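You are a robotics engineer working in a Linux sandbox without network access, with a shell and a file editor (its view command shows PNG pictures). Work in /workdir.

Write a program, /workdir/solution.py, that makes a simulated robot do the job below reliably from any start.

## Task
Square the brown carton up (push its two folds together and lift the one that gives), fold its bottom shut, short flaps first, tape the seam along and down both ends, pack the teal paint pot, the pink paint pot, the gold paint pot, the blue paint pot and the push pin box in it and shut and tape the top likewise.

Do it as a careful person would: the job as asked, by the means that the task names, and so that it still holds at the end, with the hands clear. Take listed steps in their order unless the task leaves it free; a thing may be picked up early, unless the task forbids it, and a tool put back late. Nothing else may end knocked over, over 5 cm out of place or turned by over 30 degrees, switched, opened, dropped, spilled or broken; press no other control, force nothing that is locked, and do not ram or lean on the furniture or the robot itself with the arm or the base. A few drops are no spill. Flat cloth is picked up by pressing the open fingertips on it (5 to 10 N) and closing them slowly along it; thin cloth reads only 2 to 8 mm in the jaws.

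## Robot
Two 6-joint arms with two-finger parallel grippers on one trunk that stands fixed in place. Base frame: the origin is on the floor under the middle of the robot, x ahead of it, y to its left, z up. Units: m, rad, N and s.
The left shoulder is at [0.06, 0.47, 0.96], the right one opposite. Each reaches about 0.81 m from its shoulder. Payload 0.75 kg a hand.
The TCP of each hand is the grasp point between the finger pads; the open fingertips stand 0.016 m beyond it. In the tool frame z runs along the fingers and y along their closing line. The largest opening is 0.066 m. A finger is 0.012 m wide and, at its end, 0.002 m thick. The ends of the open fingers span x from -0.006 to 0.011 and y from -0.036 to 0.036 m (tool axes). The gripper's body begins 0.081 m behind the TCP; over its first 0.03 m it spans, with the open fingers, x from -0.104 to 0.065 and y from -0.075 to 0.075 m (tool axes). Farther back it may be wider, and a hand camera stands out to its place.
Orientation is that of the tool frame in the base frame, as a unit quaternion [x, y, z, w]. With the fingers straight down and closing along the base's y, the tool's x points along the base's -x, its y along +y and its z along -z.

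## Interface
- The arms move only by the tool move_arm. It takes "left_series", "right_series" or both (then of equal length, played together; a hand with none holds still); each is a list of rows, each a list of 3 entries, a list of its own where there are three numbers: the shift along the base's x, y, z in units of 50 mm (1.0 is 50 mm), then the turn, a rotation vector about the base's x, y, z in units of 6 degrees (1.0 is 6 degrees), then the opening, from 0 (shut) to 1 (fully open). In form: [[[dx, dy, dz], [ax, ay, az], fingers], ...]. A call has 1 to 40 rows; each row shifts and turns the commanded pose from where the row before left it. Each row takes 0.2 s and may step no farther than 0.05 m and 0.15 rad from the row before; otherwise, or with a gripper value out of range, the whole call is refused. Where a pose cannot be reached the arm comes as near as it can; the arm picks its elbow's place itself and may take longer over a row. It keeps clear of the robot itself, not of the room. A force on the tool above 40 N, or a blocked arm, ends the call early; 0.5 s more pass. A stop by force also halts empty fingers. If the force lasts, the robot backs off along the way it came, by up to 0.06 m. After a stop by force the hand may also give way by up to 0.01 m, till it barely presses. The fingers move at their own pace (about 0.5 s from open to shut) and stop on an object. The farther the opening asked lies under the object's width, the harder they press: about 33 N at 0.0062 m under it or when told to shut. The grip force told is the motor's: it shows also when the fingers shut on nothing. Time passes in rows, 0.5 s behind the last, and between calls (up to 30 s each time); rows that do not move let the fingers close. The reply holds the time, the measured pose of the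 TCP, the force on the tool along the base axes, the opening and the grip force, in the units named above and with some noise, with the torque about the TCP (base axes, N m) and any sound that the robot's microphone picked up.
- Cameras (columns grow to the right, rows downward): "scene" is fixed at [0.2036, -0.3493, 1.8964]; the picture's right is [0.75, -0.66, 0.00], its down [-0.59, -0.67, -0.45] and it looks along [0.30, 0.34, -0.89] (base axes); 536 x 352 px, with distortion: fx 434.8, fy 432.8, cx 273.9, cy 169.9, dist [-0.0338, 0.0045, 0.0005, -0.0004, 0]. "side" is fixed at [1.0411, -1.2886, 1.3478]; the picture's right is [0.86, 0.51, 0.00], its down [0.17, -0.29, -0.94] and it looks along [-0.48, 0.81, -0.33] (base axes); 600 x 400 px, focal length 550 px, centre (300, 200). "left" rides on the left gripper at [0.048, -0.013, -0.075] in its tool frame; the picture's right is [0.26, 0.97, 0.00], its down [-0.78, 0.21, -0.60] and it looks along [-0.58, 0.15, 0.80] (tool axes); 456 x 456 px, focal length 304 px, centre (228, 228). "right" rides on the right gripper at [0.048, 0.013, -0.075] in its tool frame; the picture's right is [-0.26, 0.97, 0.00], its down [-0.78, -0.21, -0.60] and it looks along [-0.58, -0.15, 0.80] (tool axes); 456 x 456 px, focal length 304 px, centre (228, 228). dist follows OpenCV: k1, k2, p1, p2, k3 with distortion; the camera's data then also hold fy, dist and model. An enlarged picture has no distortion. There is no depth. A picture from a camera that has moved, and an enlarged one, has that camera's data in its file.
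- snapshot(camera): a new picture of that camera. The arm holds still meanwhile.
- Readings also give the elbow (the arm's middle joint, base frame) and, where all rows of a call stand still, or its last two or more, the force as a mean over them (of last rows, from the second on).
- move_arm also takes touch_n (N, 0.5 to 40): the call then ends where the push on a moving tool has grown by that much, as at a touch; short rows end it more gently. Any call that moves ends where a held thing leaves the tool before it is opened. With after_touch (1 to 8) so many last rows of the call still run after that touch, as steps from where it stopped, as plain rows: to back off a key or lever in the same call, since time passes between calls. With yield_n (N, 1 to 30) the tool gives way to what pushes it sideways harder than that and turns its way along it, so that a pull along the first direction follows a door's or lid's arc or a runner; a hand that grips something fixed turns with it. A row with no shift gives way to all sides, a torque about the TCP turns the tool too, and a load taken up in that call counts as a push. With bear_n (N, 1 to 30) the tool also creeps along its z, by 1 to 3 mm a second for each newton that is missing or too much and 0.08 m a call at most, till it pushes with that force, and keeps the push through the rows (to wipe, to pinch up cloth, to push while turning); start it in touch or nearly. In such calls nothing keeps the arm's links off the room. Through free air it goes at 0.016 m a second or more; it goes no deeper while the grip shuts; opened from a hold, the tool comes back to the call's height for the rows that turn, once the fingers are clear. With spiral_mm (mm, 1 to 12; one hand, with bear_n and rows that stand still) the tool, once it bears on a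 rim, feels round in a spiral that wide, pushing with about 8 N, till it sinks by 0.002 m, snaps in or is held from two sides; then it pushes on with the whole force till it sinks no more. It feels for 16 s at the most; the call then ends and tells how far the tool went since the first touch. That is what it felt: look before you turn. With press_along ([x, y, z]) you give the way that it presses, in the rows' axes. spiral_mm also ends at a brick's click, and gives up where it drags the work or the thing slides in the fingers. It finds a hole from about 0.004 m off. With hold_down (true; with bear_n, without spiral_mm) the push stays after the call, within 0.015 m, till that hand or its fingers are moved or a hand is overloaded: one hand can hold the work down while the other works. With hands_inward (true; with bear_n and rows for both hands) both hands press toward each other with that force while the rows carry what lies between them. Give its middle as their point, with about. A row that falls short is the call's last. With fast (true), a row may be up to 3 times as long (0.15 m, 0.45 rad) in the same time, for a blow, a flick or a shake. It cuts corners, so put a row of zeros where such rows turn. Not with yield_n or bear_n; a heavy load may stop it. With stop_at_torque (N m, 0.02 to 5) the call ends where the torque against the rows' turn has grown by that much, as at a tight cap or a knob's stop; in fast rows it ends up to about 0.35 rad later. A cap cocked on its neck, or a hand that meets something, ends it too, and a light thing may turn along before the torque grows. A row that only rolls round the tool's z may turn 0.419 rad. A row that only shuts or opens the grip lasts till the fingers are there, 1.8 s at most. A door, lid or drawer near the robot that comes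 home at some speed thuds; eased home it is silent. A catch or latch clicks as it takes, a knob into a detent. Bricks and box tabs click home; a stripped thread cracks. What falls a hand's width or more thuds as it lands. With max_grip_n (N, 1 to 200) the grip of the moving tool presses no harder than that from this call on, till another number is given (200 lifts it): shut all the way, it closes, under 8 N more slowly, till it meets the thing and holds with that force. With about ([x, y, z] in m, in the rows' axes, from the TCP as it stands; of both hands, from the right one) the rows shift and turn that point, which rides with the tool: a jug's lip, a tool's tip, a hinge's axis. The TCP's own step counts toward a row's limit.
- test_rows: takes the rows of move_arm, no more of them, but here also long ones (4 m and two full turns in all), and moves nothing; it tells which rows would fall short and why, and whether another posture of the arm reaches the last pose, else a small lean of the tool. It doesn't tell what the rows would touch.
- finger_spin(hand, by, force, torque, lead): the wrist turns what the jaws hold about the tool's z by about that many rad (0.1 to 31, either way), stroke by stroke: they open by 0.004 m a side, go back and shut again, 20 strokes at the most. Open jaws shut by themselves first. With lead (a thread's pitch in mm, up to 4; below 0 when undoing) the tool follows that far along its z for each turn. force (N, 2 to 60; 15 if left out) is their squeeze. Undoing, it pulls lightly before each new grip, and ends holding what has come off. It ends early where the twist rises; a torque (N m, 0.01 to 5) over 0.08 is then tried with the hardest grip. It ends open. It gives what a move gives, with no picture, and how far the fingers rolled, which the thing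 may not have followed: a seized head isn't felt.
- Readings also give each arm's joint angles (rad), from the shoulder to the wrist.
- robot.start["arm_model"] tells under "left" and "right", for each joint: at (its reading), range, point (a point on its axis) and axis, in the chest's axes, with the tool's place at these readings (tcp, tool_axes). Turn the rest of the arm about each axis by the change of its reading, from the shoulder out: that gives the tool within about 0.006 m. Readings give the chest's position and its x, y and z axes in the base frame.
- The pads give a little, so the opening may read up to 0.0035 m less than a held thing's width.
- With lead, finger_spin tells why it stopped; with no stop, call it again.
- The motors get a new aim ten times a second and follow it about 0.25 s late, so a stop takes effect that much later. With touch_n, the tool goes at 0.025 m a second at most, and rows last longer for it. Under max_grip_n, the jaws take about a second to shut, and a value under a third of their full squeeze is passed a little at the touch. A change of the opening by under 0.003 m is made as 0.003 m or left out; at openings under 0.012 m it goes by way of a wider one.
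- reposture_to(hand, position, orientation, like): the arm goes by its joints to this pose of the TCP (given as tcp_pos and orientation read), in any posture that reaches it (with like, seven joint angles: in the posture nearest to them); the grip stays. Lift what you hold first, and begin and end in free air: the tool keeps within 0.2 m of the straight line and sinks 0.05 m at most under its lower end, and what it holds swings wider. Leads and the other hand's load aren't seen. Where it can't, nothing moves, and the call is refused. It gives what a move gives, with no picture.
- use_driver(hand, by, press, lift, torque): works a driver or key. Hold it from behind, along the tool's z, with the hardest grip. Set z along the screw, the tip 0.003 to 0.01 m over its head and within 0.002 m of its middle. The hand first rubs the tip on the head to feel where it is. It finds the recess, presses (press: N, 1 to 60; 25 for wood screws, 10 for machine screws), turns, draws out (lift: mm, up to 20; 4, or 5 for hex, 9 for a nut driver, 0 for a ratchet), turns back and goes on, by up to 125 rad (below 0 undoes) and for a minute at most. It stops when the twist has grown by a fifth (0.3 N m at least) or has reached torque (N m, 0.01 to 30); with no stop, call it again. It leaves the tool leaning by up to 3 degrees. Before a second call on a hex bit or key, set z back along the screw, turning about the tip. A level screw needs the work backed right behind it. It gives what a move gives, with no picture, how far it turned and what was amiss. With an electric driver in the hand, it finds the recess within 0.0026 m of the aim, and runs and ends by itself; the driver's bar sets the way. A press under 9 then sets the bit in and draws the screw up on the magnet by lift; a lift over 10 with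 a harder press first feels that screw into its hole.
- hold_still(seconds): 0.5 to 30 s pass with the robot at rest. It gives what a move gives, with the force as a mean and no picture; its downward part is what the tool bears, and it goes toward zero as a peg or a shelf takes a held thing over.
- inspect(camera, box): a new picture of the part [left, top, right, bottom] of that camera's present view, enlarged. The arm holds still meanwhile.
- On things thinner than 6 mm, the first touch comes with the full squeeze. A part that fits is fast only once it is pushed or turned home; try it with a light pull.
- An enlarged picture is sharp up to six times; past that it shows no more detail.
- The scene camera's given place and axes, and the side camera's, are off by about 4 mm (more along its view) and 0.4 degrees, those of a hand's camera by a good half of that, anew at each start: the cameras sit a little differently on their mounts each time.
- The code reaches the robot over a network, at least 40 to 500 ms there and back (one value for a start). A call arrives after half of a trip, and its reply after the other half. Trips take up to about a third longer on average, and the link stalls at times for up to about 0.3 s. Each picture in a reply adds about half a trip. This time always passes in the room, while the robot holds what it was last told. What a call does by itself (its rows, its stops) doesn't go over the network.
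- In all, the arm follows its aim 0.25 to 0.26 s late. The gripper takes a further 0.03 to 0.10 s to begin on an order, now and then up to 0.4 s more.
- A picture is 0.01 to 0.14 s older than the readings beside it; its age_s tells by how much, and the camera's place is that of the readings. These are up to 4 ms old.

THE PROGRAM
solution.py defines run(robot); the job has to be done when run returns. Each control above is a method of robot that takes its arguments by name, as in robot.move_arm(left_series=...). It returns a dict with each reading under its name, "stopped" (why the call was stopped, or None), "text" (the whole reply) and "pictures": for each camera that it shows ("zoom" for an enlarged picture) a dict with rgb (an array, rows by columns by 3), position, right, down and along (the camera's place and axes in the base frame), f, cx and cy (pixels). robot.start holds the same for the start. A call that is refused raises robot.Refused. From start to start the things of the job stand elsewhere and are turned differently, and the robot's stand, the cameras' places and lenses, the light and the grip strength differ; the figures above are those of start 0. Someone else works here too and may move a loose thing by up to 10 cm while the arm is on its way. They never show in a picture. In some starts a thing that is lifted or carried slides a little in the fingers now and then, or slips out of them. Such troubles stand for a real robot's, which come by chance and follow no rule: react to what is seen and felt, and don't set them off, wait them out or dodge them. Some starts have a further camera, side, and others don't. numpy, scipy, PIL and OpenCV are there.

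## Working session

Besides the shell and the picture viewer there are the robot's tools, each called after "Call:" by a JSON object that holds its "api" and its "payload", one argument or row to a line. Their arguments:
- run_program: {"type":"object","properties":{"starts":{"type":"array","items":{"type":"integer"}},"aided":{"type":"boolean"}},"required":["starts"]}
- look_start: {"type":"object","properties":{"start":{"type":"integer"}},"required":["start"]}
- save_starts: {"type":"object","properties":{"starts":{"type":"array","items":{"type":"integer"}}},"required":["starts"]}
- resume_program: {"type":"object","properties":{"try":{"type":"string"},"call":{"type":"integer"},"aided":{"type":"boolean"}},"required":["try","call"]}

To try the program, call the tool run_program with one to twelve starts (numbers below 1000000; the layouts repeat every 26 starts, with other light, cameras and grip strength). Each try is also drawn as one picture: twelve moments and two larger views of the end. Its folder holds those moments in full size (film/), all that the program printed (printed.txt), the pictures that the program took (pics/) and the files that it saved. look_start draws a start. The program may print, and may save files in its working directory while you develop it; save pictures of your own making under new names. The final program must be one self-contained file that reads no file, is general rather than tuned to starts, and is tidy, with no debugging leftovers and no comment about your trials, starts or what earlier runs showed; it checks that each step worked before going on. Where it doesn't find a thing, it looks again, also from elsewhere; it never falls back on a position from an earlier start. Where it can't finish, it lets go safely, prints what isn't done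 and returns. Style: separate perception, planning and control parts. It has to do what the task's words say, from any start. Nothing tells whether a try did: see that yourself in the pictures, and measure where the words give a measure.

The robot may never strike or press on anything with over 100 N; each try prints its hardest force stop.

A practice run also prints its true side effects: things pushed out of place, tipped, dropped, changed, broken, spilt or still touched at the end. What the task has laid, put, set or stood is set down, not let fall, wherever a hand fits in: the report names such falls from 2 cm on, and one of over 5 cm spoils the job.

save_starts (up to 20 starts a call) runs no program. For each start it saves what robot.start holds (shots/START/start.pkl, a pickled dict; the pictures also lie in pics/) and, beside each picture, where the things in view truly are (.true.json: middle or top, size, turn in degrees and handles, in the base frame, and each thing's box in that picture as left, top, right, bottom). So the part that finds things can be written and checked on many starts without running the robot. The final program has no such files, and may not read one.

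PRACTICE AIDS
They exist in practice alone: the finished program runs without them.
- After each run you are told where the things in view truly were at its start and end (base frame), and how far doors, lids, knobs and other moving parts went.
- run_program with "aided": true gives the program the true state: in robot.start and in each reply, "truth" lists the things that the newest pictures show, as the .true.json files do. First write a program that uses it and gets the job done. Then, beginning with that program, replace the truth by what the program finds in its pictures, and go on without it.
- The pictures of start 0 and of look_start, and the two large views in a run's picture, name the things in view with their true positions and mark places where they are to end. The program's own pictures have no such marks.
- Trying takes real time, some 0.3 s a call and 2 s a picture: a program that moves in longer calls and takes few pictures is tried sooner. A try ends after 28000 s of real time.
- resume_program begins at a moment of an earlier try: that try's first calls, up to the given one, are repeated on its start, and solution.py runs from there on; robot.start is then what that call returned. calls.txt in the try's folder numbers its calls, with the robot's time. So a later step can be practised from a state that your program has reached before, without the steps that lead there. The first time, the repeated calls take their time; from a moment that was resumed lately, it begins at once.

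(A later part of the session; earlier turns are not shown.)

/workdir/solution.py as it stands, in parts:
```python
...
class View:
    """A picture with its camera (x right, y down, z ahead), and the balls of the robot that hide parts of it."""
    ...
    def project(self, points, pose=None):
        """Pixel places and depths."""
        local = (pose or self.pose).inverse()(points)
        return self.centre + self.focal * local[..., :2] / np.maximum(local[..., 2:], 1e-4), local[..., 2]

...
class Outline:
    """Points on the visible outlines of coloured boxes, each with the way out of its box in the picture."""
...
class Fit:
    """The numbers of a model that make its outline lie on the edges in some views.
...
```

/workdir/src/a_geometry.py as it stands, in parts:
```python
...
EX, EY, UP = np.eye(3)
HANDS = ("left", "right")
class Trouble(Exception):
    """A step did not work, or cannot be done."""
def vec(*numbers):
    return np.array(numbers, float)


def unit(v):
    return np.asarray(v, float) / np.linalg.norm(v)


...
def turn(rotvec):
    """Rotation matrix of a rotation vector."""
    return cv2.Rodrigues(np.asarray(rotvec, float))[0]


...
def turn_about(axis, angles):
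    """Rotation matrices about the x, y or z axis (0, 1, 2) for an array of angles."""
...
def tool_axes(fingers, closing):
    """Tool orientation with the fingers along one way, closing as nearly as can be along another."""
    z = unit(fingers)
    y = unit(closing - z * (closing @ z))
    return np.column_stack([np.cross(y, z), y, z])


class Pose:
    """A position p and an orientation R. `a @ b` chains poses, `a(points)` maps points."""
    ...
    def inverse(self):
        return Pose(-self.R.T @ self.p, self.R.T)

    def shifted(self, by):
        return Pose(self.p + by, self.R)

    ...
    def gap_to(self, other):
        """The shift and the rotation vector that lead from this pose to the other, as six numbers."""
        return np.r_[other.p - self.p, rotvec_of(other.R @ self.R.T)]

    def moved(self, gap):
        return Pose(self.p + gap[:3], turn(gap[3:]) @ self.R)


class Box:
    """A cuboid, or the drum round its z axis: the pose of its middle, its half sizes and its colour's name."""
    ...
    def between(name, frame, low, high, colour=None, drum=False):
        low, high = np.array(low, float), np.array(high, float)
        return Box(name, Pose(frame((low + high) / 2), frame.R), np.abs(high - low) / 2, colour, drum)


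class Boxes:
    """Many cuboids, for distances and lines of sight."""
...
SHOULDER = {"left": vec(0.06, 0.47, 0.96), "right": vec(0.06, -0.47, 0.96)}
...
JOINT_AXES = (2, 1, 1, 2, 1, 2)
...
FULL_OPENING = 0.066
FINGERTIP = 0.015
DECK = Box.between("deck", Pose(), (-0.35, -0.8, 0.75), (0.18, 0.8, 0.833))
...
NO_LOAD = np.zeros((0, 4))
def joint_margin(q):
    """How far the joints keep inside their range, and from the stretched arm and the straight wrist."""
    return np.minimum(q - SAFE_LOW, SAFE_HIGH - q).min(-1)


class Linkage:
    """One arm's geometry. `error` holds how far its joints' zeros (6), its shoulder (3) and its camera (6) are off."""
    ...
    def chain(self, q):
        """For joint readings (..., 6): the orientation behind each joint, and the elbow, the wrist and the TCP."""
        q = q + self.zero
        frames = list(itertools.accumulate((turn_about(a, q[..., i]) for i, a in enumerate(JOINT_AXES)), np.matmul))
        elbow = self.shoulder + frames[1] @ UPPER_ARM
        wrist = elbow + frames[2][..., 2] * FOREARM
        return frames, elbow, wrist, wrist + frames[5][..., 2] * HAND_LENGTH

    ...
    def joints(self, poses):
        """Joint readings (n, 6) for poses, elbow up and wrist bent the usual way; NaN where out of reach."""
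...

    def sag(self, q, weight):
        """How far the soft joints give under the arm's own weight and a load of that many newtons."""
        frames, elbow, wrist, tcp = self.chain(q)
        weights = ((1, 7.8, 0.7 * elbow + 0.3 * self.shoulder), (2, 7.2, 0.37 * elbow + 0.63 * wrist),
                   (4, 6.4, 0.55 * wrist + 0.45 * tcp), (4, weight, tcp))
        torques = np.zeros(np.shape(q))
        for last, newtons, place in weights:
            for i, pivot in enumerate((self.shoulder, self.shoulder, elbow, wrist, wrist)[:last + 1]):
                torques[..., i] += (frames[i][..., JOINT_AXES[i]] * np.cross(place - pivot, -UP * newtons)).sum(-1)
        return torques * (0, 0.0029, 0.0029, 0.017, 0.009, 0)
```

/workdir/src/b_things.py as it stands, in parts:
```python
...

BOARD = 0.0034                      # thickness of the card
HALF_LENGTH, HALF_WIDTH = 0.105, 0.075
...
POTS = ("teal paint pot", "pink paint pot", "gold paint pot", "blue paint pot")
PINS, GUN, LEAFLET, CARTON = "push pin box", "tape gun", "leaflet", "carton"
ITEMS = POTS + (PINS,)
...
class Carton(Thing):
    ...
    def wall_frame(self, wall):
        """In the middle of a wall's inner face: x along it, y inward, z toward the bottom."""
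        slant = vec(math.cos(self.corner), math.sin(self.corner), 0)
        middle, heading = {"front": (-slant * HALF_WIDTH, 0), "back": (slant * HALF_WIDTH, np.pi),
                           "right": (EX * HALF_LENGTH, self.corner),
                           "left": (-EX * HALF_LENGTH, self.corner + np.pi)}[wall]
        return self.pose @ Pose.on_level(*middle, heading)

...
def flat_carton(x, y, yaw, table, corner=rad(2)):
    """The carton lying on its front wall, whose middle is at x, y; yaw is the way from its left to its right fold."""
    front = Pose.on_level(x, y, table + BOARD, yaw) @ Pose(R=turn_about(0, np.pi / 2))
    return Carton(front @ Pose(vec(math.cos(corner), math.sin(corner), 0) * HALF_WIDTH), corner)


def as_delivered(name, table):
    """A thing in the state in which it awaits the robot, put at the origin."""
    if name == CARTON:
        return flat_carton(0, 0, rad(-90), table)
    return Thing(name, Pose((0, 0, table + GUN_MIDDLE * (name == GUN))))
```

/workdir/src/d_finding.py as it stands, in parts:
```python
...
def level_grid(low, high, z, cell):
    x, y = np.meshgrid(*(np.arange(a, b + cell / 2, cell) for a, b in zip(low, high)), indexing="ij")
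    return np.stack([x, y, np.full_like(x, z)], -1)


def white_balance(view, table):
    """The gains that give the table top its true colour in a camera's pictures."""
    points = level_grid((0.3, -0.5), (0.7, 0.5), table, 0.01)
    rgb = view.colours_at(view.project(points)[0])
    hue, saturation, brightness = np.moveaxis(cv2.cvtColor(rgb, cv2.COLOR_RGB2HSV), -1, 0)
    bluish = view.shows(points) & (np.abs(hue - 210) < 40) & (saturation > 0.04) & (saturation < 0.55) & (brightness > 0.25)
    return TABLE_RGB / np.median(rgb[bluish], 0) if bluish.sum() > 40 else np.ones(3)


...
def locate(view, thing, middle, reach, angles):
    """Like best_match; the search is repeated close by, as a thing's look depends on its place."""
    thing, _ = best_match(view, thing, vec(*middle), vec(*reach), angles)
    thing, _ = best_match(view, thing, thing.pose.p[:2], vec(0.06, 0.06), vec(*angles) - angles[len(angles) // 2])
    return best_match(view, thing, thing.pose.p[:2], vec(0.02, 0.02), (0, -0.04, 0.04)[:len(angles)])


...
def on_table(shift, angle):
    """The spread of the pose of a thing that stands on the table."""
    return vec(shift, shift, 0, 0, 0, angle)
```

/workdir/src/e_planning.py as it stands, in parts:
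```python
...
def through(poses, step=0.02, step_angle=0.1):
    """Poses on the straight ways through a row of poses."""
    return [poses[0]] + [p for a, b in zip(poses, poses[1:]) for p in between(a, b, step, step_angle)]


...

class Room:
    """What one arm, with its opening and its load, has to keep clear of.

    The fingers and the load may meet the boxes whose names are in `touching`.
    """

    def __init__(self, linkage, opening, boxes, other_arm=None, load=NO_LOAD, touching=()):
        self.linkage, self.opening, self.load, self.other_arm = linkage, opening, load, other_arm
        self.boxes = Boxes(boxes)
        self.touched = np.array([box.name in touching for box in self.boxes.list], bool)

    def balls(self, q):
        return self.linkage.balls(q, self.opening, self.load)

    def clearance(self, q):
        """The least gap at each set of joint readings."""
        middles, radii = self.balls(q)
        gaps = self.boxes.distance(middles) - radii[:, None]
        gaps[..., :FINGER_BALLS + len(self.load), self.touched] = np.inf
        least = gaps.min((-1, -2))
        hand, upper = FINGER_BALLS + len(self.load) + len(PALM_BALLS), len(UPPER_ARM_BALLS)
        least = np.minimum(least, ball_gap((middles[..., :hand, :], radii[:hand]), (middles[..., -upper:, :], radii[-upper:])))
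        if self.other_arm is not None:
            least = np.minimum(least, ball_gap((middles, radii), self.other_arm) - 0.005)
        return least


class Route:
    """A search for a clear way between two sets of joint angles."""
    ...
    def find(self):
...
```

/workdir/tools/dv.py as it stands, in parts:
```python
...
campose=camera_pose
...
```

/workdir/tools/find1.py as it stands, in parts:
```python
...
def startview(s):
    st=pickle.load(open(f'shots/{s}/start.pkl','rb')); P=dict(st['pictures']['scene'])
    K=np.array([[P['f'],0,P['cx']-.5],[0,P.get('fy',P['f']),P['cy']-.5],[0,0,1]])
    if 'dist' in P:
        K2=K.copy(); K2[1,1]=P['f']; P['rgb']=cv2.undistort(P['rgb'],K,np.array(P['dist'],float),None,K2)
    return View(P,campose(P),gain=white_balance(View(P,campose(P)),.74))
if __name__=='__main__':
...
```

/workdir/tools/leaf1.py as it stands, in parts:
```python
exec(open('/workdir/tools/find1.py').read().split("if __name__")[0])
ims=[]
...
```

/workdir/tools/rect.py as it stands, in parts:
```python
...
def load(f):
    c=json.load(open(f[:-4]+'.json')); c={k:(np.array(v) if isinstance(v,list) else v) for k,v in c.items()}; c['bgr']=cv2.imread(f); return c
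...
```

```bash
cd /workdir; python3 - <<'E'
s=open('src/a_geometry.py').read()
a=s.index('    def sag(self, q, weight):')
s=s[:a]+'''    def torques(self, q, force, place=None, joints=6):
        """The torques about the first so many joints of a force that acts at a place, or at the TCP."""
        frames, elbow, wrist, tcp = self.chain(q)
        levers = (tcp if place is None else place) - np.array([self.shoulder, self.shoulder, elbow, wrist, wrist, wrist])
        axes = np.array([frame[:, axis] for frame, axis in zip(frames, JOINT_AXES)])
        return (axes * np.cross(levers, force)).sum(1) * (np.arange(6) < joints)

    def sag(self, q):
        """How far the soft joints give under the arm's own weight."""
        _, elbow, wrist, tcp = self.chain(q)
        weights = ((7.8, 0.7 * elbow + 0.3 * self.shoulder, 2), (7.2, 0.37 * elbow + 0.63 * wrist, 3),
                   (6.4, 0.55 * wrist + 0.45 * tcp, 5))
        return sum(self.torques(q, -UP * newtons, *where) for newtons, *where in weights) * (0, 0.0029, 0.0029, 0.017, 0.009, 0)
'''
open('src/a_geometry.py','w').write(s)
E
cat > src/g_control.py <<'E'


# ======================================================================================
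# Control: moving the arms and taking pictures
# ======================================================================================

FRICTION = vec(0.0052, 0.0108, 0.0075, 0.0022, 0.0017, 0.006)     # how far each joint trails its command
SOFTNESS = vec(0.010, 0.005, 0.005, 0.017, 0.012, 0.02)           # how far each joint gives, in rad per N m
ROW_SHIFT, ROW_TURN = 0.05, rad(6)
NO_PUSH = np.zeros(3)


class Blocked(Trouble):
    """A move ended early."""


def camera_pose(picture):
    return Pose(picture["position"], np.column_stack([picture["right"], picture["down"], picture["along"]]))


class Arm:
    """One arm: its readings, what it was last told, and how to tell it so that it gets where it should.

    `push` is the force that it is to exert at the point `contact` of the tool. `load` are the balls that fill
    what it holds, whose `weight` hangs at the point `centre`.
    """

    def __init__(self, hand, start):
        self.hand = hand
        self.nominal = self.linkage = Linkage(hand)
        self.read(start)
        self.mount = self.reading.inverse() @ camera_pose(start["pictures"][hand])
        self.opening = min(self.width, FULL_OPENING)
        self.unload()
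        self.rest()

    def unload(self):
        self.load, self.weight, self.centre, self.contact = NO_LOAD, 0.0, np.zeros(3), UP * FINGERTIP

    def read(self, reply):
        side, angles = -1 if self.hand == "left" else 1, reply[self.hand + "_joint angles"]
        self.q = vec(side * angles[0], angles[1], angles[3], side * angles[4], angles[5], side * angles[6])
        self.reading = Pose(reply[self.hand + "_tcp_pos"], Rotation.from_quat(reply[self.hand + "_orientation"]).as_matrix())
        self.width, self.force = reply[self.hand + "_width"], vec(*reply[self.hand + "_wrist_force"])

    def rest(self):
        """After a stop the robot aims at where the tool is."""
        self.aim, self.goal, self.driven = self.reading, self.q, self.q
        self.heading, self.bias, self.push = np.zeros(6), np.zeros(6), NO_PUSH

    @property
    def pose(self):
        return self.linkage.pose(self.q)

    @property
    def target(self):
        return self.linkage.pose(self.goal)

    @property
    def balls(self):
        return self.linkage.balls(self.q, self.width, self.load)

    def aims_for(self, track, push):
        """The poses to command along a joint track while the push changes evenly, allowing for sag and friction."""
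        aims = []
        for self.goal, self.push in zip(track, np.linspace(self.push, push, len(track) + 1)[1:]):
            tool = self.nominal.pose(self.goal)
            torques = (self.nominal.torques(self.goal, self.push, tool(self.contact))
                       + self.nominal.torques(self.goal, UP * self.weight, tool(self.centre)))
            driven = self.goal + SOFTNESS * torques
            self.heading, self.driven = np.clip(self.heading + (driven - self.driven) / 0.003, -1, 1), driven
            aims.append(self.nominal.pose(driven - self.nominal.sag(self.goal) + FRICTION * self.heading + self.bias))
        return aims

    def rows_for(self, aims):
        rows = []
        for aim in aims:
            gap, self.aim = self.aim.gap_to(aim), aim
            rows.append([(gap[:3] / ROW_SHIFT).tolist(), (gap[3:] / ROW_TURN).tolist(), self.opening / FULL_OPENING])
        return rows


class Rig:
    """The robot's two arms and its cameras."""

    def __init__(self, robot):
        self.robot, self.sounds = robot, []
        self.arms = {hand: Arm(hand, robot.start) for hand in HANDS}
        self.left, self.right = (self.arms[hand] for hand in HANDS)
        self.scene, self.scene_error, self.gains = robot.start["pictures"]["scene"], np.zeros(6), {}

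    def other(self, arm):
        return self.left if arm is self.right else self.right

    def call(self, name, **arguments):
        try:
            reply = getattr(self.robot, name)(**arguments)
        except self.robot.Refused as refusal:
            raise Trouble(f"{name} was refused: {refusal}")
        for arm in self.arms.values():
            if arm.hand + "_tcp_pos" in reply:
                arm.read(reply)
        self.sounds += [line for line in reply["text"].splitlines() if line.startswith("heard")]
        return reply

    def anchor(self, arm):
        """Makes the robot's aim known again, by sending the arm to where it is."""
        pose = arm.reading
        self.call("reposture_to", hand=arm.hand, position=pose.p.tolist(), orientation=Rotation.from_matrix(pose.R).as_quat().tolist())
        arm.rest()
        arm.aim = pose

    def play(self, tracks, pushes=None, **options):
        """Plays joint tracks of equal length, one for each arm that moves, ending with the given pushes."""
        aims = {arm: [arm.aim] + arm.aims_for(track, (pushes or {}).get(arm, arm.push)) for arm, track in tracks.items()}
        rows = {arm: [] for arm in aims}
        for i in range(1, len(next(iter(aims.values())))):
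            gaps = {arm: poses[i - 1].gap_to(poses[i]) for arm, poses in aims.items()}
            parts = max(len(between(poses[i - 1], poses[i], 0.048, 0.145)) for poses in aims.values())
            for arm, poses in aims.items():
                rows[arm] += arm.rows_for([poses[i - 1].moved(gaps[arm] * (k + 1) / parts) for k in range(parts)])
        for first in range(0, len(next(iter(rows.values()))), 40):
            reply = self.call("move_arm", **{arm.hand + "_series": r[first:first + 40] for arm, r in rows.items()}, **options)
            short = [f"{key}: {value}" for key, value in reply.items() if "out of reach" in key]
            if reply["stopped"] or short:
                for arm in self.arms.values():
                    arm.rest()
                raise Blocked(reply["stopped"] or short[0])

    def follow(self, ways, step=0.015, step_angle=0.08, pushes=None):
        """Moves arms together on straight ways through their poses, of which each has equally many."""
        ways = {arm: [arm.target] + list(poses) for arm, poses in ways.items()}
        fine = {arm: [] for arm in ways}
        for i in range(1, len(next(iter(ways.values())))):
            parts = max(len(between(poses[i - 1], poses[i], step, step_angle)) for poses in ways.values())
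            for arm, poses in ways.items():
                gap = poses[i - 1].gap_to(poses[i])
                fine[arm] += [poses[i - 1].moved(gap * (k + 1) / parts) for k in range(parts)]
        tracks = {arm: arm.linkage.joints(poses) for arm, poses in fine.items()}
        for arm, track in tracks.items():
            if not (joint_margin(track).min() > -0.035 and np.abs(np.diff([arm.goal, *track], axis=0)).max() < 2.5):
                raise Trouble(f"the {arm.hand} arm cannot follow that way")
        self.play(tracks, pushes)

    def shift(self, arm, by, step=0.015):
        self.follow({arm: [arm.target.shifted(by)]}, step)

    def press(self, pushes, rows=4):
        """Changes the arms' pushes where they stand."""
        self.play({arm: [arm.goal] * rows for arm in pushes}, pushes)

    def settle(self, *arms, within=0.0015):
        """Corrects arms in free air until they are where they were sent."""
        for _ in range(3):
            gaps = {arm: arm.pose.gap_to(arm.target) * (1, 1, 1, 0.1, 0.1, 0.1) for arm in arms}
            off = [arm for arm in arms if np.abs(gaps[arm]).max() > within]
            if not off:
                return
            for arm in off:
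                error = arm.goal - arm.q
                arm.bias = np.clip(arm.bias + error * (error * arm.heading > 0), -0.03, 0.03)
                arm.heading = np.where(np.abs(error) > 0.002, np.sign(error), arm.heading)
            self.play({arm: [arm.goal] for arm in off})

    def grip(self, openings, force=200):
        """Opens or shuts grippers where they stand."""
        for arm, opening in openings.items():
            arm.opening = opening
        self.play({arm: [arm.goal] * 2 for arm in openings}, max_grip_n=force)

    def wait(self, seconds):
        self.call("hold_still", seconds=seconds)

    def view(self, camera, picture, pose):
        """A view in true colours, with the parts of the robot that may hide things in it."""
        middles, radii = (np.concatenate(part) for part in zip(*(arm.linkage.balls(arm.q, arm.width) for arm in self.arms.values())))
        apart = np.linalg.norm(middles - pose.p, axis=1) > radii + 0.012
        hiding = middles[apart], radii[apart]
        if self.gains.get(camera) is None:
            self.gains[camera] = white_balance(View(picture, pose, hiding))
        return View(picture, pose, hiding, 1.0 if self.gains[camera] is None else self.gains[camera])

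    def hand_view(self, arm):
        picture = self.call("snapshot", camera=arm.hand)["pictures"][arm.hand]
        return self.view(arm.hand, picture, arm.pose @ arm.mount.moved(arm.linkage.camera_error))

    def scene_view(self, middle=None, radius=0.0):
        """The scene camera's whole picture, or an enlarged part round a point."""
        whole = View(self.scene, camera_pose(self.scene).moved(self.scene_error))
        low, high = np.zeros(2), whole.size
        if middle is not None:
            pixel, depth = whole.project(middle)
            reach = max(radius * whole.focal / depth, 30)
            low, high = np.clip(pixel - reach, 0, whole.size - 40), np.clip(pixel + reach, 40, whole.size)
        picture = self.call("inspect", camera="scene", box=[int(v) for v in (*low, *high)])["pictures"]["zoom"]
        return self.view("scene", picture, camera_pose(picture).moved(self.scene_error))
E
python3 - <<'E'
s=open('/workdir/src/d_finding.py').read()
s=s.replace('''def white_balance(view, table):
    """The gains that give the table top its true colour in a camera's pictures."""
    points = level_grid((0.3, -0.5), (0.7, 0.5), table, 0.01)''','''def white_balance(view):
    """The gains that give the table top its true colour in a camera's pictures, if this one shows enough of it."""
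    points = level_grid((0.3, -0.5), (0.7, 0.5), USUAL_TABLE, 0.01)''').replace("if bluish.sum() > 40 else np.ones(3)","if bluish.sum() > 60 else None")
s+='''

def calibrate(carton, table, scene, shots):
    """Fits the flat carton, the table's height and the errors of the scene camera and of both arms to pictures.

    Each shot is a hand's view with that hand, its joint readings and the camera's pose in the tool frame.
    """
    front = carton.wall_frame("front")

    def parts(x):
        return flat_carton(*x[:4]), x[3], x[4:10], {"left": Linkage("left", x[10:25]), "right": Linkage("right", x[25:40])}

    def model(x):
        flat, _, scene_error, linkages = parts(x)
        cameras = [linkages[hand].pose(q) @ mount.moved(linkages[hand].camera_error) for _, hand, q, mount in shots]
        return Boxes(flat.boxes()), [scene.pose.moved(scene_error)] + cameras

    fit = Fit([scene] + [shot[0] for shot in shots], model, np.r_[front.p[:2], front.yaw, table, np.zeros(36)],
              np.r_[0.012, 0.012, 0.03, 0.01, [0.004] * 3, [0.007] * 3, Linkage.DOUBT, Linkage.DOUBT], rounds=11)
    return parts(fit.x), fit
'''
open('/workdir/src/d_finding.py','w').write(s)
s=open('/workdir/src/b_things.py').read()
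s=s.replace('BOARD = 0.0034 ','USUAL_TABLE = 0.74                  # a first guess of the table\'s height\nBOARD = 0.0034 ')
open('/workdir/src/b_things.py','w').write(s)
s=open('/workdir/tools/find1.py').read()
s=s.replace("white_balance(View(P,campose(P)),.74)","white_balance(View(P,campose(P)))")
open('/workdir/tools/find1.py','w').write(s)

s=open('/workdir/src/e_planning.py').read()
s=s.replace('''class Room:''','''class World:
    """What is known of the table and the things on it."""

    def __init__(self):
        self.table, self.things = USUAL_TABLE, {}

    def __getitem__(self, name):
        return self.things[name]

    def put(self, thing):
        self.things[thing.name] = thing
        return thing

    def boxes(self, *without):
        table = Box.between("table", Pose(), (0.1, -1, self.table - 0.2), (1.2, 1, self.table))
        return [DECK, table] + [box for name, thing in self.things.items() if name not in without for box in thing.boxes()]


class Room:''')
s+='''

HALF_TURN = Pose(R=turn_about(2, np.pi))


def best_way(room, ways, least=0.003, rolls=(Pose(), HALF_TURN)):
    """Of some ways (cost, poses), the one that the arm can follow with most room at least cost, or None.

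    Each is also tried with the tool rolled by half a turn.
    """
    best, top = None, -np.inf
    for (cost, poses), roll in itertools.product(sorted(ways, key=lambda way: way[0]), rolls):
        if 2 - cost <= top:
            break
        way = [pose @ roll for pose in poses]
        q = room.linkage.track(way)
        if q is not None:
            q = room.linkage.track(through(way, 0.025, 0.2))
        if q is None:
            continue
        score = min(joint_margin(q).min() / 0.25, 1) - cost
        gap = room.clearance(q).min() if score + 1 > top else -np.inf
        if gap >= least and score + min(gap / 0.02, 1) > top:
            best, top = way, score + min(gap / 0.02, 1)
    return best


def viewpoints(room, mount, point, distance, count, lean=0.55, axis=-UP, seed=0):
    """Joint readings, drawn at random, at which a hand's camera has a point well in view."""
    random = np.random.default_rng(seed)
    poses = []
    for _ in range(count):
        aside = random.normal(size=3)
        along = unit(axis + (aside - axis * (aside @ axis)) * lean)
        camera = Pose(point - along * distance * random.uniform(0.88, 1.12), tool_axes(along, random.normal(size=3)) @ turn((-0.33, 0, 0)))
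        poses.append(camera @ mount.inverse())
    q = room.linkage.joints(poses)
    q = q[joint_margin(q) > 0.08]
    return q[room.clearance(q) > 0.04] if len(q) else q


def spread_out(q, count, start):
    """So many of the joint readings, as unlike each other as can be, in a short order from the start."""
    chosen = [q[np.abs(q[:, 3]).argmax()]]
    while len(chosen) < count:
        chosen.append(q[np.min([np.linalg.norm((q - c) * (2, 1, 1, 1, 1, 0.4), axis=1) for c in chosen], 0).argmax()])
    return min(itertools.permutations(chosen), key=lambda order: np.abs(np.diff([start, *order], axis=0)).max(1).sum())
'''
open('/workdir/src/e_planning.py','w').write(s)
E
cat > src/h_worker.py <<'E'


# ======================================================================================
# Control: getting about, and keeping track of things
# ======================================================================================

def degrees(*span):
    return tuple(np.radians(np.arange(*span)))


TURNS = {CARTON: degrees(-60, 61, 5), GUN: degrees(-180, 180, 10), LEAFLET: degrees(-12, 13, 3), PINS: degrees(-90, 90, 12)}
TABLE_MIDDLE, TABLE_REACH = (0.53, 0.0), (0.31, 0.68)


class Worker:
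    """Moves the arms clear of what is known, and keeps that knowledge up to date."""

    def __init__(self, robot):
        self.rig, self.world = Rig(robot), World()
        self.left, self.right = self.arms = self.rig.left, self.rig.right

    def room(self, arm, opening=None, touching=(), without=(), alone=False):
        return Room(arm.linkage, max(arm.opening, arm.width) if opening is None else opening, self.world.boxes(*without),
                    None if alone else self.rig.other(arm).balls, arm.load, touching)

    def travel(self, arm, goal, opening=None):
        """Takes an arm through free air to joint readings or to a pose."""
        goal = arm.linkage.joints([goal])[0] if isinstance(goal, Pose) else goal
        if opening is not None:
            arm.opening = opening
        way = Route(self.room(arm), arm.goal, goal).find()
        track = [a + (b - a) * (1 - math.cos(t)) / 2 for a, b in zip(way, way[1:])
                 for t in np.linspace(0, np.pi, int(np.abs((b - a) * (1.3, 1.3, 1.3, 1, 1, 0.8)).max() / 0.08) + 4)[1:]]
        arm.bias = np.zeros(6)
        self.rig.play({arm: track})

    def park(self, *arms):
        for arm in arms or self.arms:
            goal = arm.linkage.joints([Pose((0.3, math.copysign(0.62, SHOULDER[arm.hand][1]), 1.05), tool_axes(-UP, EY))])[0]
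            if np.abs(goal - arm.goal).max() > 0.05:
                self.travel(arm, goal)

    def glance(self, arm, point, distance=0.3, lean=0.4, axis=-UP, seed=0):
        """A view of a point from the nearest fit place of a hand's camera, or None."""
        q = viewpoints(self.room(arm), arm.mount, point, distance, 300, lean, axis, seed)
        if not len(q):
            return None
        self.travel(arm, q[np.linalg.norm((q - arm.goal) * Route.WEIGHT, axis=1).argmin()])
        return self.rig.hand_view(arm)

    def spot(self, view, name, middle=TABLE_MIDDLE, reach=TABLE_REACH):
        """Looks for a thing, lying as it was delivered, in a view. Gives whether it was found."""
        thing, match = locate(view, as_delivered(name, self.world.table), middle, reach, TURNS.get(name, (0,)))
        if match > (0.5 if name in (CARTON, LEAFLET) + POTS else 0.35):
            thing, fit = measure([view], thing, self.world.boxes(name), on_table(0.008, 0.08 * (name not in POTS)))
            if fit.share > 0.45 or name == LEAFLET:
                self.world.put(thing)
                return True
        return False

    def search(self, name):
        """Finds a thing with the scene camera, or else with the hands' cameras from above several parts of the table."""
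        if self.spot(self.rig.scene_view(), name):
            return
        side = self.world[name].pose.p[1] if name in self.world.things else -1 if name in (GUN,) + POTS[2:] else 1
        places = [vec(x, y, self.world.table) for x in (0.42, 0.62) for y in (-0.45, -0.18, 0.18, 0.45)]
        for place in sorted(places, key=lambda p: abs(p[1] - np.clip(side, -0.45, 0.45))):
            arm = self.left if place[1] > 0 else self.right
            view = self.glance(arm, place, 0.42, 0.25)
            if view is not None and self.spot(view, name, place[:2], (0.25, 0.25)):
                return
        raise Trouble(f"the {name} cannot be found")

    def survey(self):
        """Finds the carton, learns the arms' and cameras' errors on it, then finds everything else."""
        self.spot(self.rig.scene_view(), LEAFLET, (0.68, 0), (0.14, 0.3))
        for arm in self.arms:
            self.rig.anchor(arm)
        self.park()
        self.rig.gains.clear()
        for attempt in range(3):
            self.search(CARTON)
            if self.learn_errors(attempt):
                break
        else:
            raise Trouble("the cameras do not agree on the carton's place")
        view = self.rig.scene_view()
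        self.spot(view, LEAFLET, (0.68, 0), (0.14, 0.3))
        for name in [name for name in ITEMS + (GUN,) if not self.spot(view, name)]:
            self.search(name)

    def learn_errors(self, seed):
        carton, shots = self.world[CARTON], []
        for arm in self.arms:
            room = self.room(arm, alone=True)
            places = viewpoints(room, arm.mount, carton.pose.p, 0.375, 600, seed=seed)
            places = places[room.balls(places)[0][..., 2].min(1) > self.world.table + 0.11]
            for q in spread_out(places, 5, arm.goal):
                self.travel(arm, q)
                shots.append((self.rig.hand_view(arm), arm.hand, arm.q, arm.mount))
            self.park(arm)
        (carton, table, scene_error, linkages), fit = calibrate(carton, self.world.table, self.rig.scene_view(carton.pose.p, 0.3), shots)
        print(f"calibrated: {fit.share:.0%} of {fit.seen} edge points agree")
        if fit.share < 0.75:
            return False
        self.world.table, self.rig.scene_error = table, scene_error
        self.world.put(carton)
        for arm in self.arms:
            arm.linkage = linkages[arm.hand]
        return True
E
cat > dev/harness.py <<'E'


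# ---------------------------------------------------------------- development harness
import builtins, glob, io, pickle, time, traceback
np.set_printoptions(precision=3, suppress=True, linewidth=200)
CALLS = [0]; TRUE = {}; REC = []; JOB = [None]
def print(*a):
    with open('log.txt', 'a') as f: builtins.print(f'#{CALLS[0]}', *a, file=f)
def mm(v): return ' '.join(f'{x*1e3:.1f}' for x in np.ravel(v))
def dg(v): return ' '.join(f'{math.degrees(x):.1f}' for x in np.ravel(v))
def angles():
    t = TRUE.get('brown carton inside', {})
    return 'TRUE ' + ' '.join(n.split()[2][0] + n.split()[3][0].upper() + f"={t['now']:.1f}" for n, t in sorted(TRUE.items()) if 'now' in t and t['fresh']) + f" {t.get('top')} {t.get('yaw')}"
class Spy:
    def __init__(s, r): s._r = r; s.start = r.start; s.Refused = r.Refused
    def __getattr__(s, n):
        f = getattr(s._r, n)
        def g(**kw):
            CALLS[0] += 1; r = f(**kw)
            if 'truth' in r:
                for t in TRUE.values(): t['fresh'] = False
                TRUE.update({t['name']: {**t, 'fresh': True} for t in r['truth']})
            ex = [l for l in r['text'].split('\n') if l.startswith('heard')]
            if ex or r.get('stopped'): print('   ', n, ex, r.get('stopped'))
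            if n == 'move_arm' and JOB[0]:
                for a in JOB[0].arms:
                    if a.hand + '_series' in kw:
                        a.read(r); REC.append((CALLS[0], a.hand, a.goal, a.q, a.nominal.joints([a.aim])[0], a.heading, a.push, a.force, r[a.hand + '_wrist_torque'], len(kw[a.hand + '_series'])))
                        if VERBOSE[0]:
                            g = a.target.gap_to(a.pose)
                            print('     ', a.hand[0], 'p', ' '.join(f'{x*1e3:.0f}' for x in a.pose.p), '| off', mm(g[:3]), '|', dg(g[3:]), '| push', a.push.round(0), 'F', a.force.round(0), 'w', mm(a.width))
                if VERBOSE[0] > 1: print('     ', angles())
            return r
        return g
VERBOSE = [0]
class P(pickle.Pickler):
    def persistent_id(s, o):
        if isinstance(o, Spy): return 'robot'
        if isinstance(o, type) and globals().get(o.__name__) is o: return o.__name__
class U(pickle.Unpickler):
    def persistent_load(s, i): return s.robot if i == 'robot' else globals()[i]
def checkpoint(job, tag):
    with open(f'cp_{tag}_{CALLS[0]}.pkl', 'wb') as f: P(f).dump((job, TRUE))
    print('== checkpoint', tag, '|', angles())
def restore(robot, run, tag):
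    f = sorted(glob.glob(f'/workdir/runs/{run}*/cp_{tag}_*.pkl'))[0]
    u = U(open(f, 'rb')); u.robot = robot; job, t = u.load(); TRUE.update(t); CALLS[0] = int(f.split('_')[-1][:-4]); return job
TNAME = {GUN: 'red tape gun', CARTON: 'brown carton', LEAFLET: 'carton leaflet'}
def compare(thing):
    t = TRUE.get(TNAME.get(thing.name, thing.name))
    if thing.name == CARTON:
        fl = ' '.join(w[0] + 'TB'[e > 0] + f'={math.degrees(a):.1f}' for (w, e), a in sorted(thing.flaps.items()))
        f = thing.wall_frame('front')
        return f'EST corner {dg(thing.corner)} {fl} front {mm(f.p)} yaw {dg(f.yaw)} z {f.R[:, 2]}\n        {angles()} front {t and (t["centre"], t["yaw"], t["tilt"], t["fresh"])}'
    return f'EST {thing.name} {mm(thing.pose.p)} yaw {dg(thing.pose.yaw)} TRUE {t and (t["centre"], t["yaw"], t["tilt"], t["fresh"])}'
_measure = measure
def measure(views, thing, *a, **k):
    out, fit = _measure(views, thing, *a, **k)
    print('   measure', f'share {fit.share:.2f} of {fit.seen}', 'doubt', mm(np.sqrt(np.diag(fit.doubt))), compare(out))
    if DRAW[0]:
        for i, v in enumerate(views):
            im = np.clip(v.rgb[..., ::-1] * 300, 0, 255).astype('uint8').copy()
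            o = Outline(v, v.pose, Boxes(out.boxes() + [Box(b.name, b.pose, b.half, None, b.drum) for b in a[0]]))
            if len(o.index):
                for p, inner, d, c in zip(o.pixels, o.inner, *o.search(v, np.full(len(o.index), 4.))):
                    cv2.circle(im, tuple(int(round(x * 8)) for x in p), 10, ((255, 128, 0) if inner else (0, 255, 0)) if abs(d) < 2 and c > .15 else (0, 0, 255), -1, cv2.LINE_AA, 3)
            cv2.imwrite(f'fit_{CALLS[0]:03d}_{thing.name[:4]}{i}.png', im)
    return out, fit
DRAW = [1]
def side(job, point, radius, cam='side'):
    P0 = job.rig.pics.get(cam)
    if P0 is None: return
    v = View(P0, camera_pose(P0)); px, d = v.project(vec(*point)); k = radius * v.focal / d
    job.rig.robot.inspect(camera=cam, box=[int(x) for x in (*np.clip(px - k, 0, v.size - 20), *np.clip(px + k, 20, v.size))])
def run(robot):
    robot = Spy(robot); t0 = time.process_time()
    if RESUME: job = restore(robot, *RESUME)
    else:
        job = Job(robot); job.rig.pics = {k: v for k, v in robot.start['pictures'].items() if k in ('side', 'scene')}
    JOB[0] = job
    try: trial(job)
    except Exception: print(traceback.format_exc())
    print('end, cpu', round(time.process_time() - t0, 1), angles()); pickle.dump(REC, open('rec.pkl', 'wb'))
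E
cat > src/j_job.py <<'E'


class Job(Worker):
    pass
E
cat > tools/b.sh <<'E'
#!/bin/bash
# build a development version: b.sh trialfile
cd /workdir; cat src/*.py dev/harness.py dev/$1.py > solution.py; python3 -m py_compile solution.py && python3 -m pyflakes solution.py 2>/dev/null | grep -v redefinition; true
E
chmod +x tools/b.sh
cat > dev/t3.py <<'E'
RESUME=None
def trial(job):
    job.survey(); checkpoint(job,'surveyed')
    print('table',job.world.table,'scene',mm(job.rig.scene_error))
    for t in job.world.things.values(): print(compare(t))
    rig=job.rig; VERBOSE[0]=1; rng=np.random.default_rng(0)
    for arm,s in ((job.left,1),(job.right,-1)):
        for lean in (vec(0,0,0),vec(.3,-.6*s,0)):
            R=tool_axes(-UP+lean,EX+EY*s*.5); c=job.world[CARTON].pose.p; P=Pose(vec(c[0],c[1],.748)-R[:,2]*.015,R)
            way=best_way(job.room(arm,0,without=[CARTON],touching=['table']),[(0,[P.shifted(UP*.06),P])])
            job.travel(arm,way[0],0); rig.settle(arm); rig.follow({arm:way[1:]},.008)
            for f in ((0,0,-5),(0,0,-12),(0,0,-18),(4,0,-18),(-4,0,-18),(0,4,-18),(0,-4,-18),(0,0,-10),(0,0,0)): rig.press({arm:vec(*f)})
            rig.follow({arm:way[:1]})
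        job.park(arm)
E
tools/b.sh t3; python3 -c "import pyflakes" 
```

```text
Traceback (most recent call last):
  File "<string>", line 1, in <module>
    import pyflakes
ModuleNotFoundError: No module named 'pyflakes'
```

Call:
{"api": "run_program", "payload": {
  "starts": [20,6],
  "aided": true
}}

```text
start 20: the program ran to its end; ended at 122 s after 33 calls; force stops 0; side effects: none; picture: runs/070_start20/film.png
truly, at the start (base frame, m): brown carton middle [0.43, 0.025, 0.742], turned -90.0 degrees; teal paint pot middle [0.59, 0.215, 0.76], turned -79.0 degrees; brown carton inside top [0.388, 0.025, 0.818], turned -90.0 degrees; pink paint pot middle [0.57, 0.3, 0.76], turned -76.0 degrees; gold paint pot middle [0.605, -0.285, 0.76], turned -99.0 degrees; blue paint pot middle [0.62, -0.37, 0.76], turned -103.0 degrees; push pin box middle [0.45, 0.28, 0.757], turned -87.0 degrees; brown carton back bottom flap middle [0.344, -0.125, 0.751], turned to 0.0 degrees (shut 90.0, open 0.0); brown carton back wall middle [0.43, -0.125, 0.751], turned to 178.0 degrees (shut 90.0, open 0.0); brown carton front bottom flap middle [0.344, 0.025, 0.742], turned to 0.0 degrees (shut 90.0, open 0.0); brown carton left bottom flap middle [0.348, 0.055, 0.748], turned to 0.0 degrees (shut 90.0, open 0.0); brown carton back top flap middle [0.516, -0.125, 0.751], turned to 0.0 degrees (shut 90.0, open 0.0); brown carton left wall middle [0.43, 0.055, 0.748], turned to 2.0 degrees (shut 90.0, open 0.0); brown carton front top flap middle [0.516, 0.025, 0.742], turned to 0.0 degrees (shut 90.0, open 0.0); brown carton left top flap middle [0.512, 0.055, 0.748], turned to 0.0 degrees (shut 90.0, open 0.0); red tape gun middle [0.442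, -0.421, 0.769], turned 10.0 degrees
truly, at the end (base frame, m): brown carton middle [0.43, 0.025, 0.742], turned -90.0 degrees; teal paint pot middle [0.59, 0.215, 0.76], turned -79.0 degrees; brown carton inside top [0.388, 0.025, 0.818], turned -90.0 degrees; pink paint pot middle [0.57, 0.3, 0.76], turned -76.0 degrees; gold paint pot middle [0.605, -0.285, 0.76], turned -99.0 degrees; blue paint pot middle [0.62, -0.37, 0.76], turned -103.0 degrees; push pin box middle [0.45, 0.28, 0.757], turned -87.0 degrees; red tape gun middle [0.442, -0.421, 0.769], turned 10.0 degrees
truly, parts that move: brown carton back bottom flap turns from 90 (shut) to 0 (open) degrees: 0 at the start, 0 to 0 on the way, 0 at the end; brown carton back wall turns from 90 (shut) to 0 (open) degrees: 178 at the start, 178 to 178 on the way, 178 at the end; brown carton front bottom flap turns from 90 (shut) to 0 (open) degrees: 0 at the start, 0 to 0 on the way, 0 at the end; brown carton left bottom flap turns from 90 (shut) to 0 (open) degrees: 0 at the start, 0 to 0 on the way, 0 at the end; brown carton back top flap turns from 90 (shut) to 0 (open) degrees: 0 at the start, 0 to 0 on the way, 0 at the end; brown carton left wall turns from 90 (shut) to 0 (open) degrees: 2 at the start, 2 to 2 on the way, 2 at the end; brown carton front top flap turns from 90 (shut) to 0 (open) degrees: 0 at the start, 0 to 0 on the way, 0 at the end; brown carton left top flap turns from 90 (shut) to 0 (open) degrees: 0 at the start, 0 to 0 on the way, 0 at the end

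start 6: the program ran to its end; ended at 111 s after 35 calls; force stops 0; side effects: none; picture: runs/070_start6/film.png
truly, at the start (base frame, m): brown carton middle [0.481, -0.009, 0.742], turned -92.0 degrees; teal paint pot middle [0.594, 0.271, 0.76], turned -104.0 degrees; brown carton inside top [0.439, -0.007, 0.818], turned -92.0 degrees; pink paint pot middle [0.601, 0.401, 0.76], turned -66.0 degrees; gold paint pot middle [0.676, -0.211, 0.76], turned -90.0 degrees; blue paint pot middle [0.732, -0.319, 0.76], turned -137.0 degrees; push pin box middle [0.409, 0.262, 0.757], turned -84.0 degrees; brown carton left wall middle [0.482, 0.021, 0.748], turned to 2.0 degrees (shut 90.0, open 0.0); brown carton left bottom flap middle [0.4, 0.025, 0.748], turned to 0.0 degrees (shut 90.0, open 0.0); brown carton left top flap middle [0.565, 0.018, 0.748], turned to 0.0 degrees (shut 90.0, open 0.0); brown carton front bottom flap middle [0.395, -0.005, 0.742], turned to 0.0 degrees (shut 90.0, open 0.0); brown carton front top flap middle [0.567, -0.012, 0.742], turned to 0.0 degrees (shut 90.0, open 0.0); red tape gun middle [0.499, -0.398, 0.769], turned 0.0 degrees; carton leaflet middle [0.801, 0.055, 0.873], turned -90.0 degrees
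truly, at the end (base frame, m): brown carton middle [0.481, -0.009, 0.742], turned -92.0 degrees; teal paint pot middle [0.594, 0.271, 0.76], turned -104.0 degrees; brown carton inside top [0.439, -0.007, 0.818], turned -92.0 degrees; pink paint pot middle [0.601, 0.401, 0.76], turned -66.0 degrees; gold paint pot middle [0.676, -0.211, 0.76], turned -90.0 degrees; blue paint pot middle [0.732, -0.319, 0.76], turned -137.0 degrees; push pin box middle [0.409, 0.262, 0.757], turned -84.0 degrees; red tape gun middle [0.499, -0.398, 0.769], turned 0.0 degrees
truly, parts that move: brown carton left wall turns from 90 (shut) to 0 (open) degrees: 2 at the start, 2 to 2 on the way, 2 at the end; brown carton left bottom flap turns from 90 (shut) to 0 (open) degrees: 0 at the start, 0 to 0 on the way, 0 at the end; brown carton left top flap turns from 90 (shut) to 0 (open) degrees: 0 at the start, 0 to 0 on the way, 0 at the end; brown carton front bottom flap turns from 90 (shut) to 0 (open) degrees: 0 at the start, 0 to 0 on the way, 0 at the end; brown carton front top flap turns from 90 (shut) to 0 (open) degrees: 0 at the start, 0 to 0 on the way, 0 at the end; brown carton back wall turns from 90 (shut) to 0 (open) degrees: 178 at the start, 178 to 178 on the way, 178 at the end; brown carton back bottom flap turns from 90 (shut) to 0 (open) degrees: 0 at the start, 0 to 0 on the way, 0 at the end; brown carton back top flap turns from 90 (shut) to 0 (open) degrees: 0 at the start, 0 to 0 on the way, 0 at the end
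```

```bash
cd /workdir; grep -v "^        TRUE" runs/070_start20/log.txt | cut -c1-220; grep -v "^        TRUE" runs/070_start6/log.txt | cut -c1-220
```

```text
#1    measure share 1.00 of 20 doubt 1.9 3.8 15.3 EST leaflet 700.2 -51.1 740.0 yaw 0.1 TRUE None
#6    measure share 1.00 of 54 doubt 1.3 1.8 11.5 EST corner 2.0 bT=0.0 bB=0.0 fT=0.0 fB=0.0 lT=0.0 lB=0.0 rT=0.0 rB=0.0 front 434.7 24.7 743.4 yaw -89.9 z [-1.    -0.002  0.   ]
#32 calibrated: 95% of 1031 edge points agree
#33    measure share 1.00 of 20 doubt 1.8 3.0 14.8 EST leaflet 694.1 -53.0 741.4 yaw 0.1 TRUE ([0.789, -0.05, 0.873], -90.0, 0, False)
#33    measure share 1.00 of 34 doubt 2.0 1.8 EST teal paint pot 588.7 211.4 741.4 yaw 0.0 TRUE ([0.59, 0.215, 0.76], -79.0, 0, True)
#33    measure share 1.00 of 34 doubt 1.8 1.8 EST pink paint pot 568.8 296.0 741.4 yaw 0.0 TRUE ([0.57, 0.3, 0.76], -76.0, 0, True)
#33    measure share 1.00 of 34 doubt 2.0 2.0 EST gold paint pot 604.5 -288.7 741.4 yaw 0.0 TRUE ([0.605, -0.285, 0.76], -99.0, 0, True)
#33    measure share 0.91 of 34 doubt 2.3 2.3 EST blue paint pot 619.9 -373.9 741.4 yaw 0.0 TRUE ([0.62, -0.37, 0.76], -103.0, 0, True)
#33    measure share 0.58 of 12 doubt 5.3 3.8 75.4 EST push pin box 451.8 274.0 741.4 yaw -80.3 TRUE ([0.45, 0.28, 0.757], -87.0, 0, True)
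#33    measure share 0.94 of 67 doubt 1.5 1.7 26.6 EST tape gun 441.5 -426.5 770.4 yaw 9.3 TRUE ([0.442, -0.421, 0.769], 10.0, 0, True)
#33 == checkpoint surveyed | TRUE  [0.388, 0.025, 0.818] -90.0
#33 table 0.7413661559175309 scene -0.7 -1.0 -2.0 -2.2 3.7 -1.2
#33 EST leaflet 694.1 -53.0 741.4 yaw 0.1 TRUE ([0.789, -0.05, 0.873], -90.0, 0, False)
#33 EST corner 2.0 bT=0.0 bB=0.0 fT=0.0 fB=0.0 lT=0.0 lB=0.0 rT=0.0 rB=0.0 front 429.6 21.6 744.8 yaw -90.0 z [-1. -0.  0.]
#33 EST teal paint pot 588.7 211.4 741.4 yaw 0.0 TRUE ([0.59, 0.215, 0.76], -79.0, 0, True)
#33 EST pink paint pot 568.8 296.0 741.4 yaw 0.0 TRUE ([0.57, 0.3, 0.76], -76.0, 0, True)
#33 EST gold paint pot 604.5 -288.7 741.4 yaw 0.0 TRUE ([0.605, -0.285, 0.76], -99.0, 0, True)
#33 EST blue paint pot 619.9 -373.9 741.4 yaw 0.0 TRUE ([0.62, -0.37, 0.76], -103.0, 0, True)
#33 EST push pin box 451.8 274.0 741.4 yaw -80.3 TRUE ([0.45, 0.28, 0.757], -87.0, 0, True)
#33 EST tape gun 441.5 -426.5 770.4 yaw 9.3 TRUE ([0.442, -0.421, 0.769], 10.0, 0, True)
#33 Traceback (most recent call last):
  File "solution.py", line 1212, in run
    try: trial(job)
         ~~~~~^^^^^
  File "solution.py", line 1225, in trial
    job.travel(arm,way[0],0); rig.settle(arm); rig.follow({arm:way[1:]},.008)
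                   ~~~^^^
TypeError: 'NoneType' object is not subscriptable

#33 end, cpu 3.2 TRUE  [0.388, 0.025, 0.818] -90.0
#1    measure share 1.00 of 18 doubt 2.2 3.7 17.5 EST leaflet 707.0 51.0 740.0 yaw 0.1 TRUE ([0.801, 0.055, 0.873], -90.0, 0, True)
#6    measure share 1.00 of 44 doubt 1.6 2.0 14.0 EST corner 2.0 bT=0.0 bB=0.0 fT=0.0 fB=0.0 lT=0.0 lB=0.0 rT=0.0 rB=0.0 front 482.6 -10.5 743.4 yaw -92.3 z [-0.999  0.041  0.   ]
#31 calibrated: 97% of 1023 edge points agree
#32    measure share 1.00 of 18 doubt 2.1 3.3 16.7 EST leaflet 702.9 56.4 740.5 yaw 0.2 TRUE ([0.801, 0.055, 0.873], -90.0, 0, False)
#32    measure share 1.00 of 34 doubt 2.3 2.6 EST teal paint pot 590.7 270.8 740.5 yaw 0.0 TRUE ([0.594, 0.271, 0.76], -104.0, 0, True)
#32    measure share 1.00 of 34 doubt 2.4 2.7 EST pink paint pot 597.9 401.3 740.5 yaw 0.0 TRUE ([0.601, 0.401, 0.76], -66.0, 0, True)
#32    measure share 1.00 of 34 doubt 1.7 1.7 EST gold paint pot 673.0 -209.5 740.5 yaw 0.0 TRUE ([0.676, -0.211, 0.76], -90.0, 0, True)
#32    measure share 1.00 of 34 doubt 2.1 2.1 EST blue paint pot 728.7 -316.8 740.5 yaw 0.0 TRUE ([0.732, -0.319, 0.76], -137.0, 0, True)
#32    measure share 0.88 of 8 doubt 5.3 4.4 76.8 EST push pin box 410.0 261.2 740.5 yaw -75.9 TRUE ([0.409, 0.262, 0.757], -84.0, 0, True)
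#35    measure share 0.51 of 69 doubt 1.2 1.0 11.7 EST tape gun 497.9 -399.5 769.5 yaw -2.4 TRUE ([0.499, -0.398, 0.769], 0.0, 0, True)
#35 == checkpoint surveyed | TRUE  [0.439, -0.007, 0.818] -92.0
#35 table 0.7404532508484442 scene -0.7 0.7 -0.1 2.6 2.5 3.1
#35 EST leaflet 702.9 56.4 740.5 yaw 0.2 TRUE ([0.801, 0.055, 0.873], -90.0, 0, False)
#35 EST corner 2.0 bT=0.0 bB=0.0 fT=0.0 fB=0.0 lT=0.0 lB=0.0 rT=0.0 rB=0.0 front 477.8 -7.1 743.9 yaw -92.1 z [-0.999  0.037  0.   ]
#35 EST teal paint pot 590.7 270.8 740.5 yaw 0.0 TRUE ([0.594, 0.271, 0.76], -104.0, 0, True)
#35 EST pink paint pot 597.9 401.3 740.5 yaw 0.0 TRUE ([0.601, 0.401, 0.76], -66.0, 0, True)
#35 EST gold paint pot 673.0 -209.5 740.5 yaw 0.0 TRUE ([0.676, -0.211, 0.76], -90.0, 0, True)
#35 EST blue paint pot 728.7 -316.8 740.5 yaw 0.0 TRUE ([0.732, -0.319, 0.76], -137.0, 0, True)
#35 EST push pin box 410.0 261.2 740.5 yaw -75.9 TRUE ([0.409, 0.262, 0.757], -84.0, 0, True)
#35 EST tape gun 497.9 -399.5 769.5 yaw -2.4 TRUE ([0.499, -0.398, 0.769], 0.0, 0, True)
#35 Traceback (most recent call last):
  File "solution.py", line 1212, in run
    try: trial(job)
         ~~~~~^^^^^
  File "solution.py", line 1225, in trial
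    job.travel(arm,way[0],0); rig.settle(arm); rig.follow({arm:way[1:]},.008)
                   ~~~^^^
TypeError: 'NoneType' object is not subscriptable

#35 end, cpu 4.7 TRUE  [0.439, -0.007, 0.818] -92.0
```

```bash
cd /workdir; cat > dev/t3.py <<'E'
RESUME=('070_start20','surveyed')
def trial(job):
    rig=job.rig; VERBOSE[0]=1; rng=np.random.default_rng(0)
    for arm,s,c in ((job.left,1,(.36,.1)),(job.right,-1,(.42,-.18))):
        for lean in (vec(0,0,0),vec(.3,-.6*s,0)):
            R=tool_axes(-UP+lean,EX+EY*s*.5); P=Pose(vec(c[0],c[1],.7495)-R[:,2]*.015,R)
            way=best_way(job.room(arm,0,without=[CARTON],touching=['table']),[(0,[P.shifted(UP*.06),P])])
            job.travel(arm,way[0],0); rig.settle(arm); rig.follow({arm:way[1:]},.008)
            for f in ((0,0,-5),(0,0,-12),(0,0,-18),(4,0,-18),(-4,0,-18),(0,4,-18),(0,-4,-18),(0,0,-10),(0,0,0)): rig.press({arm:vec(*f)})
            rig.follow({arm:way[:1]})
        job.park(arm)
E
tools/b.sh t3
```

```text
(no output)
```

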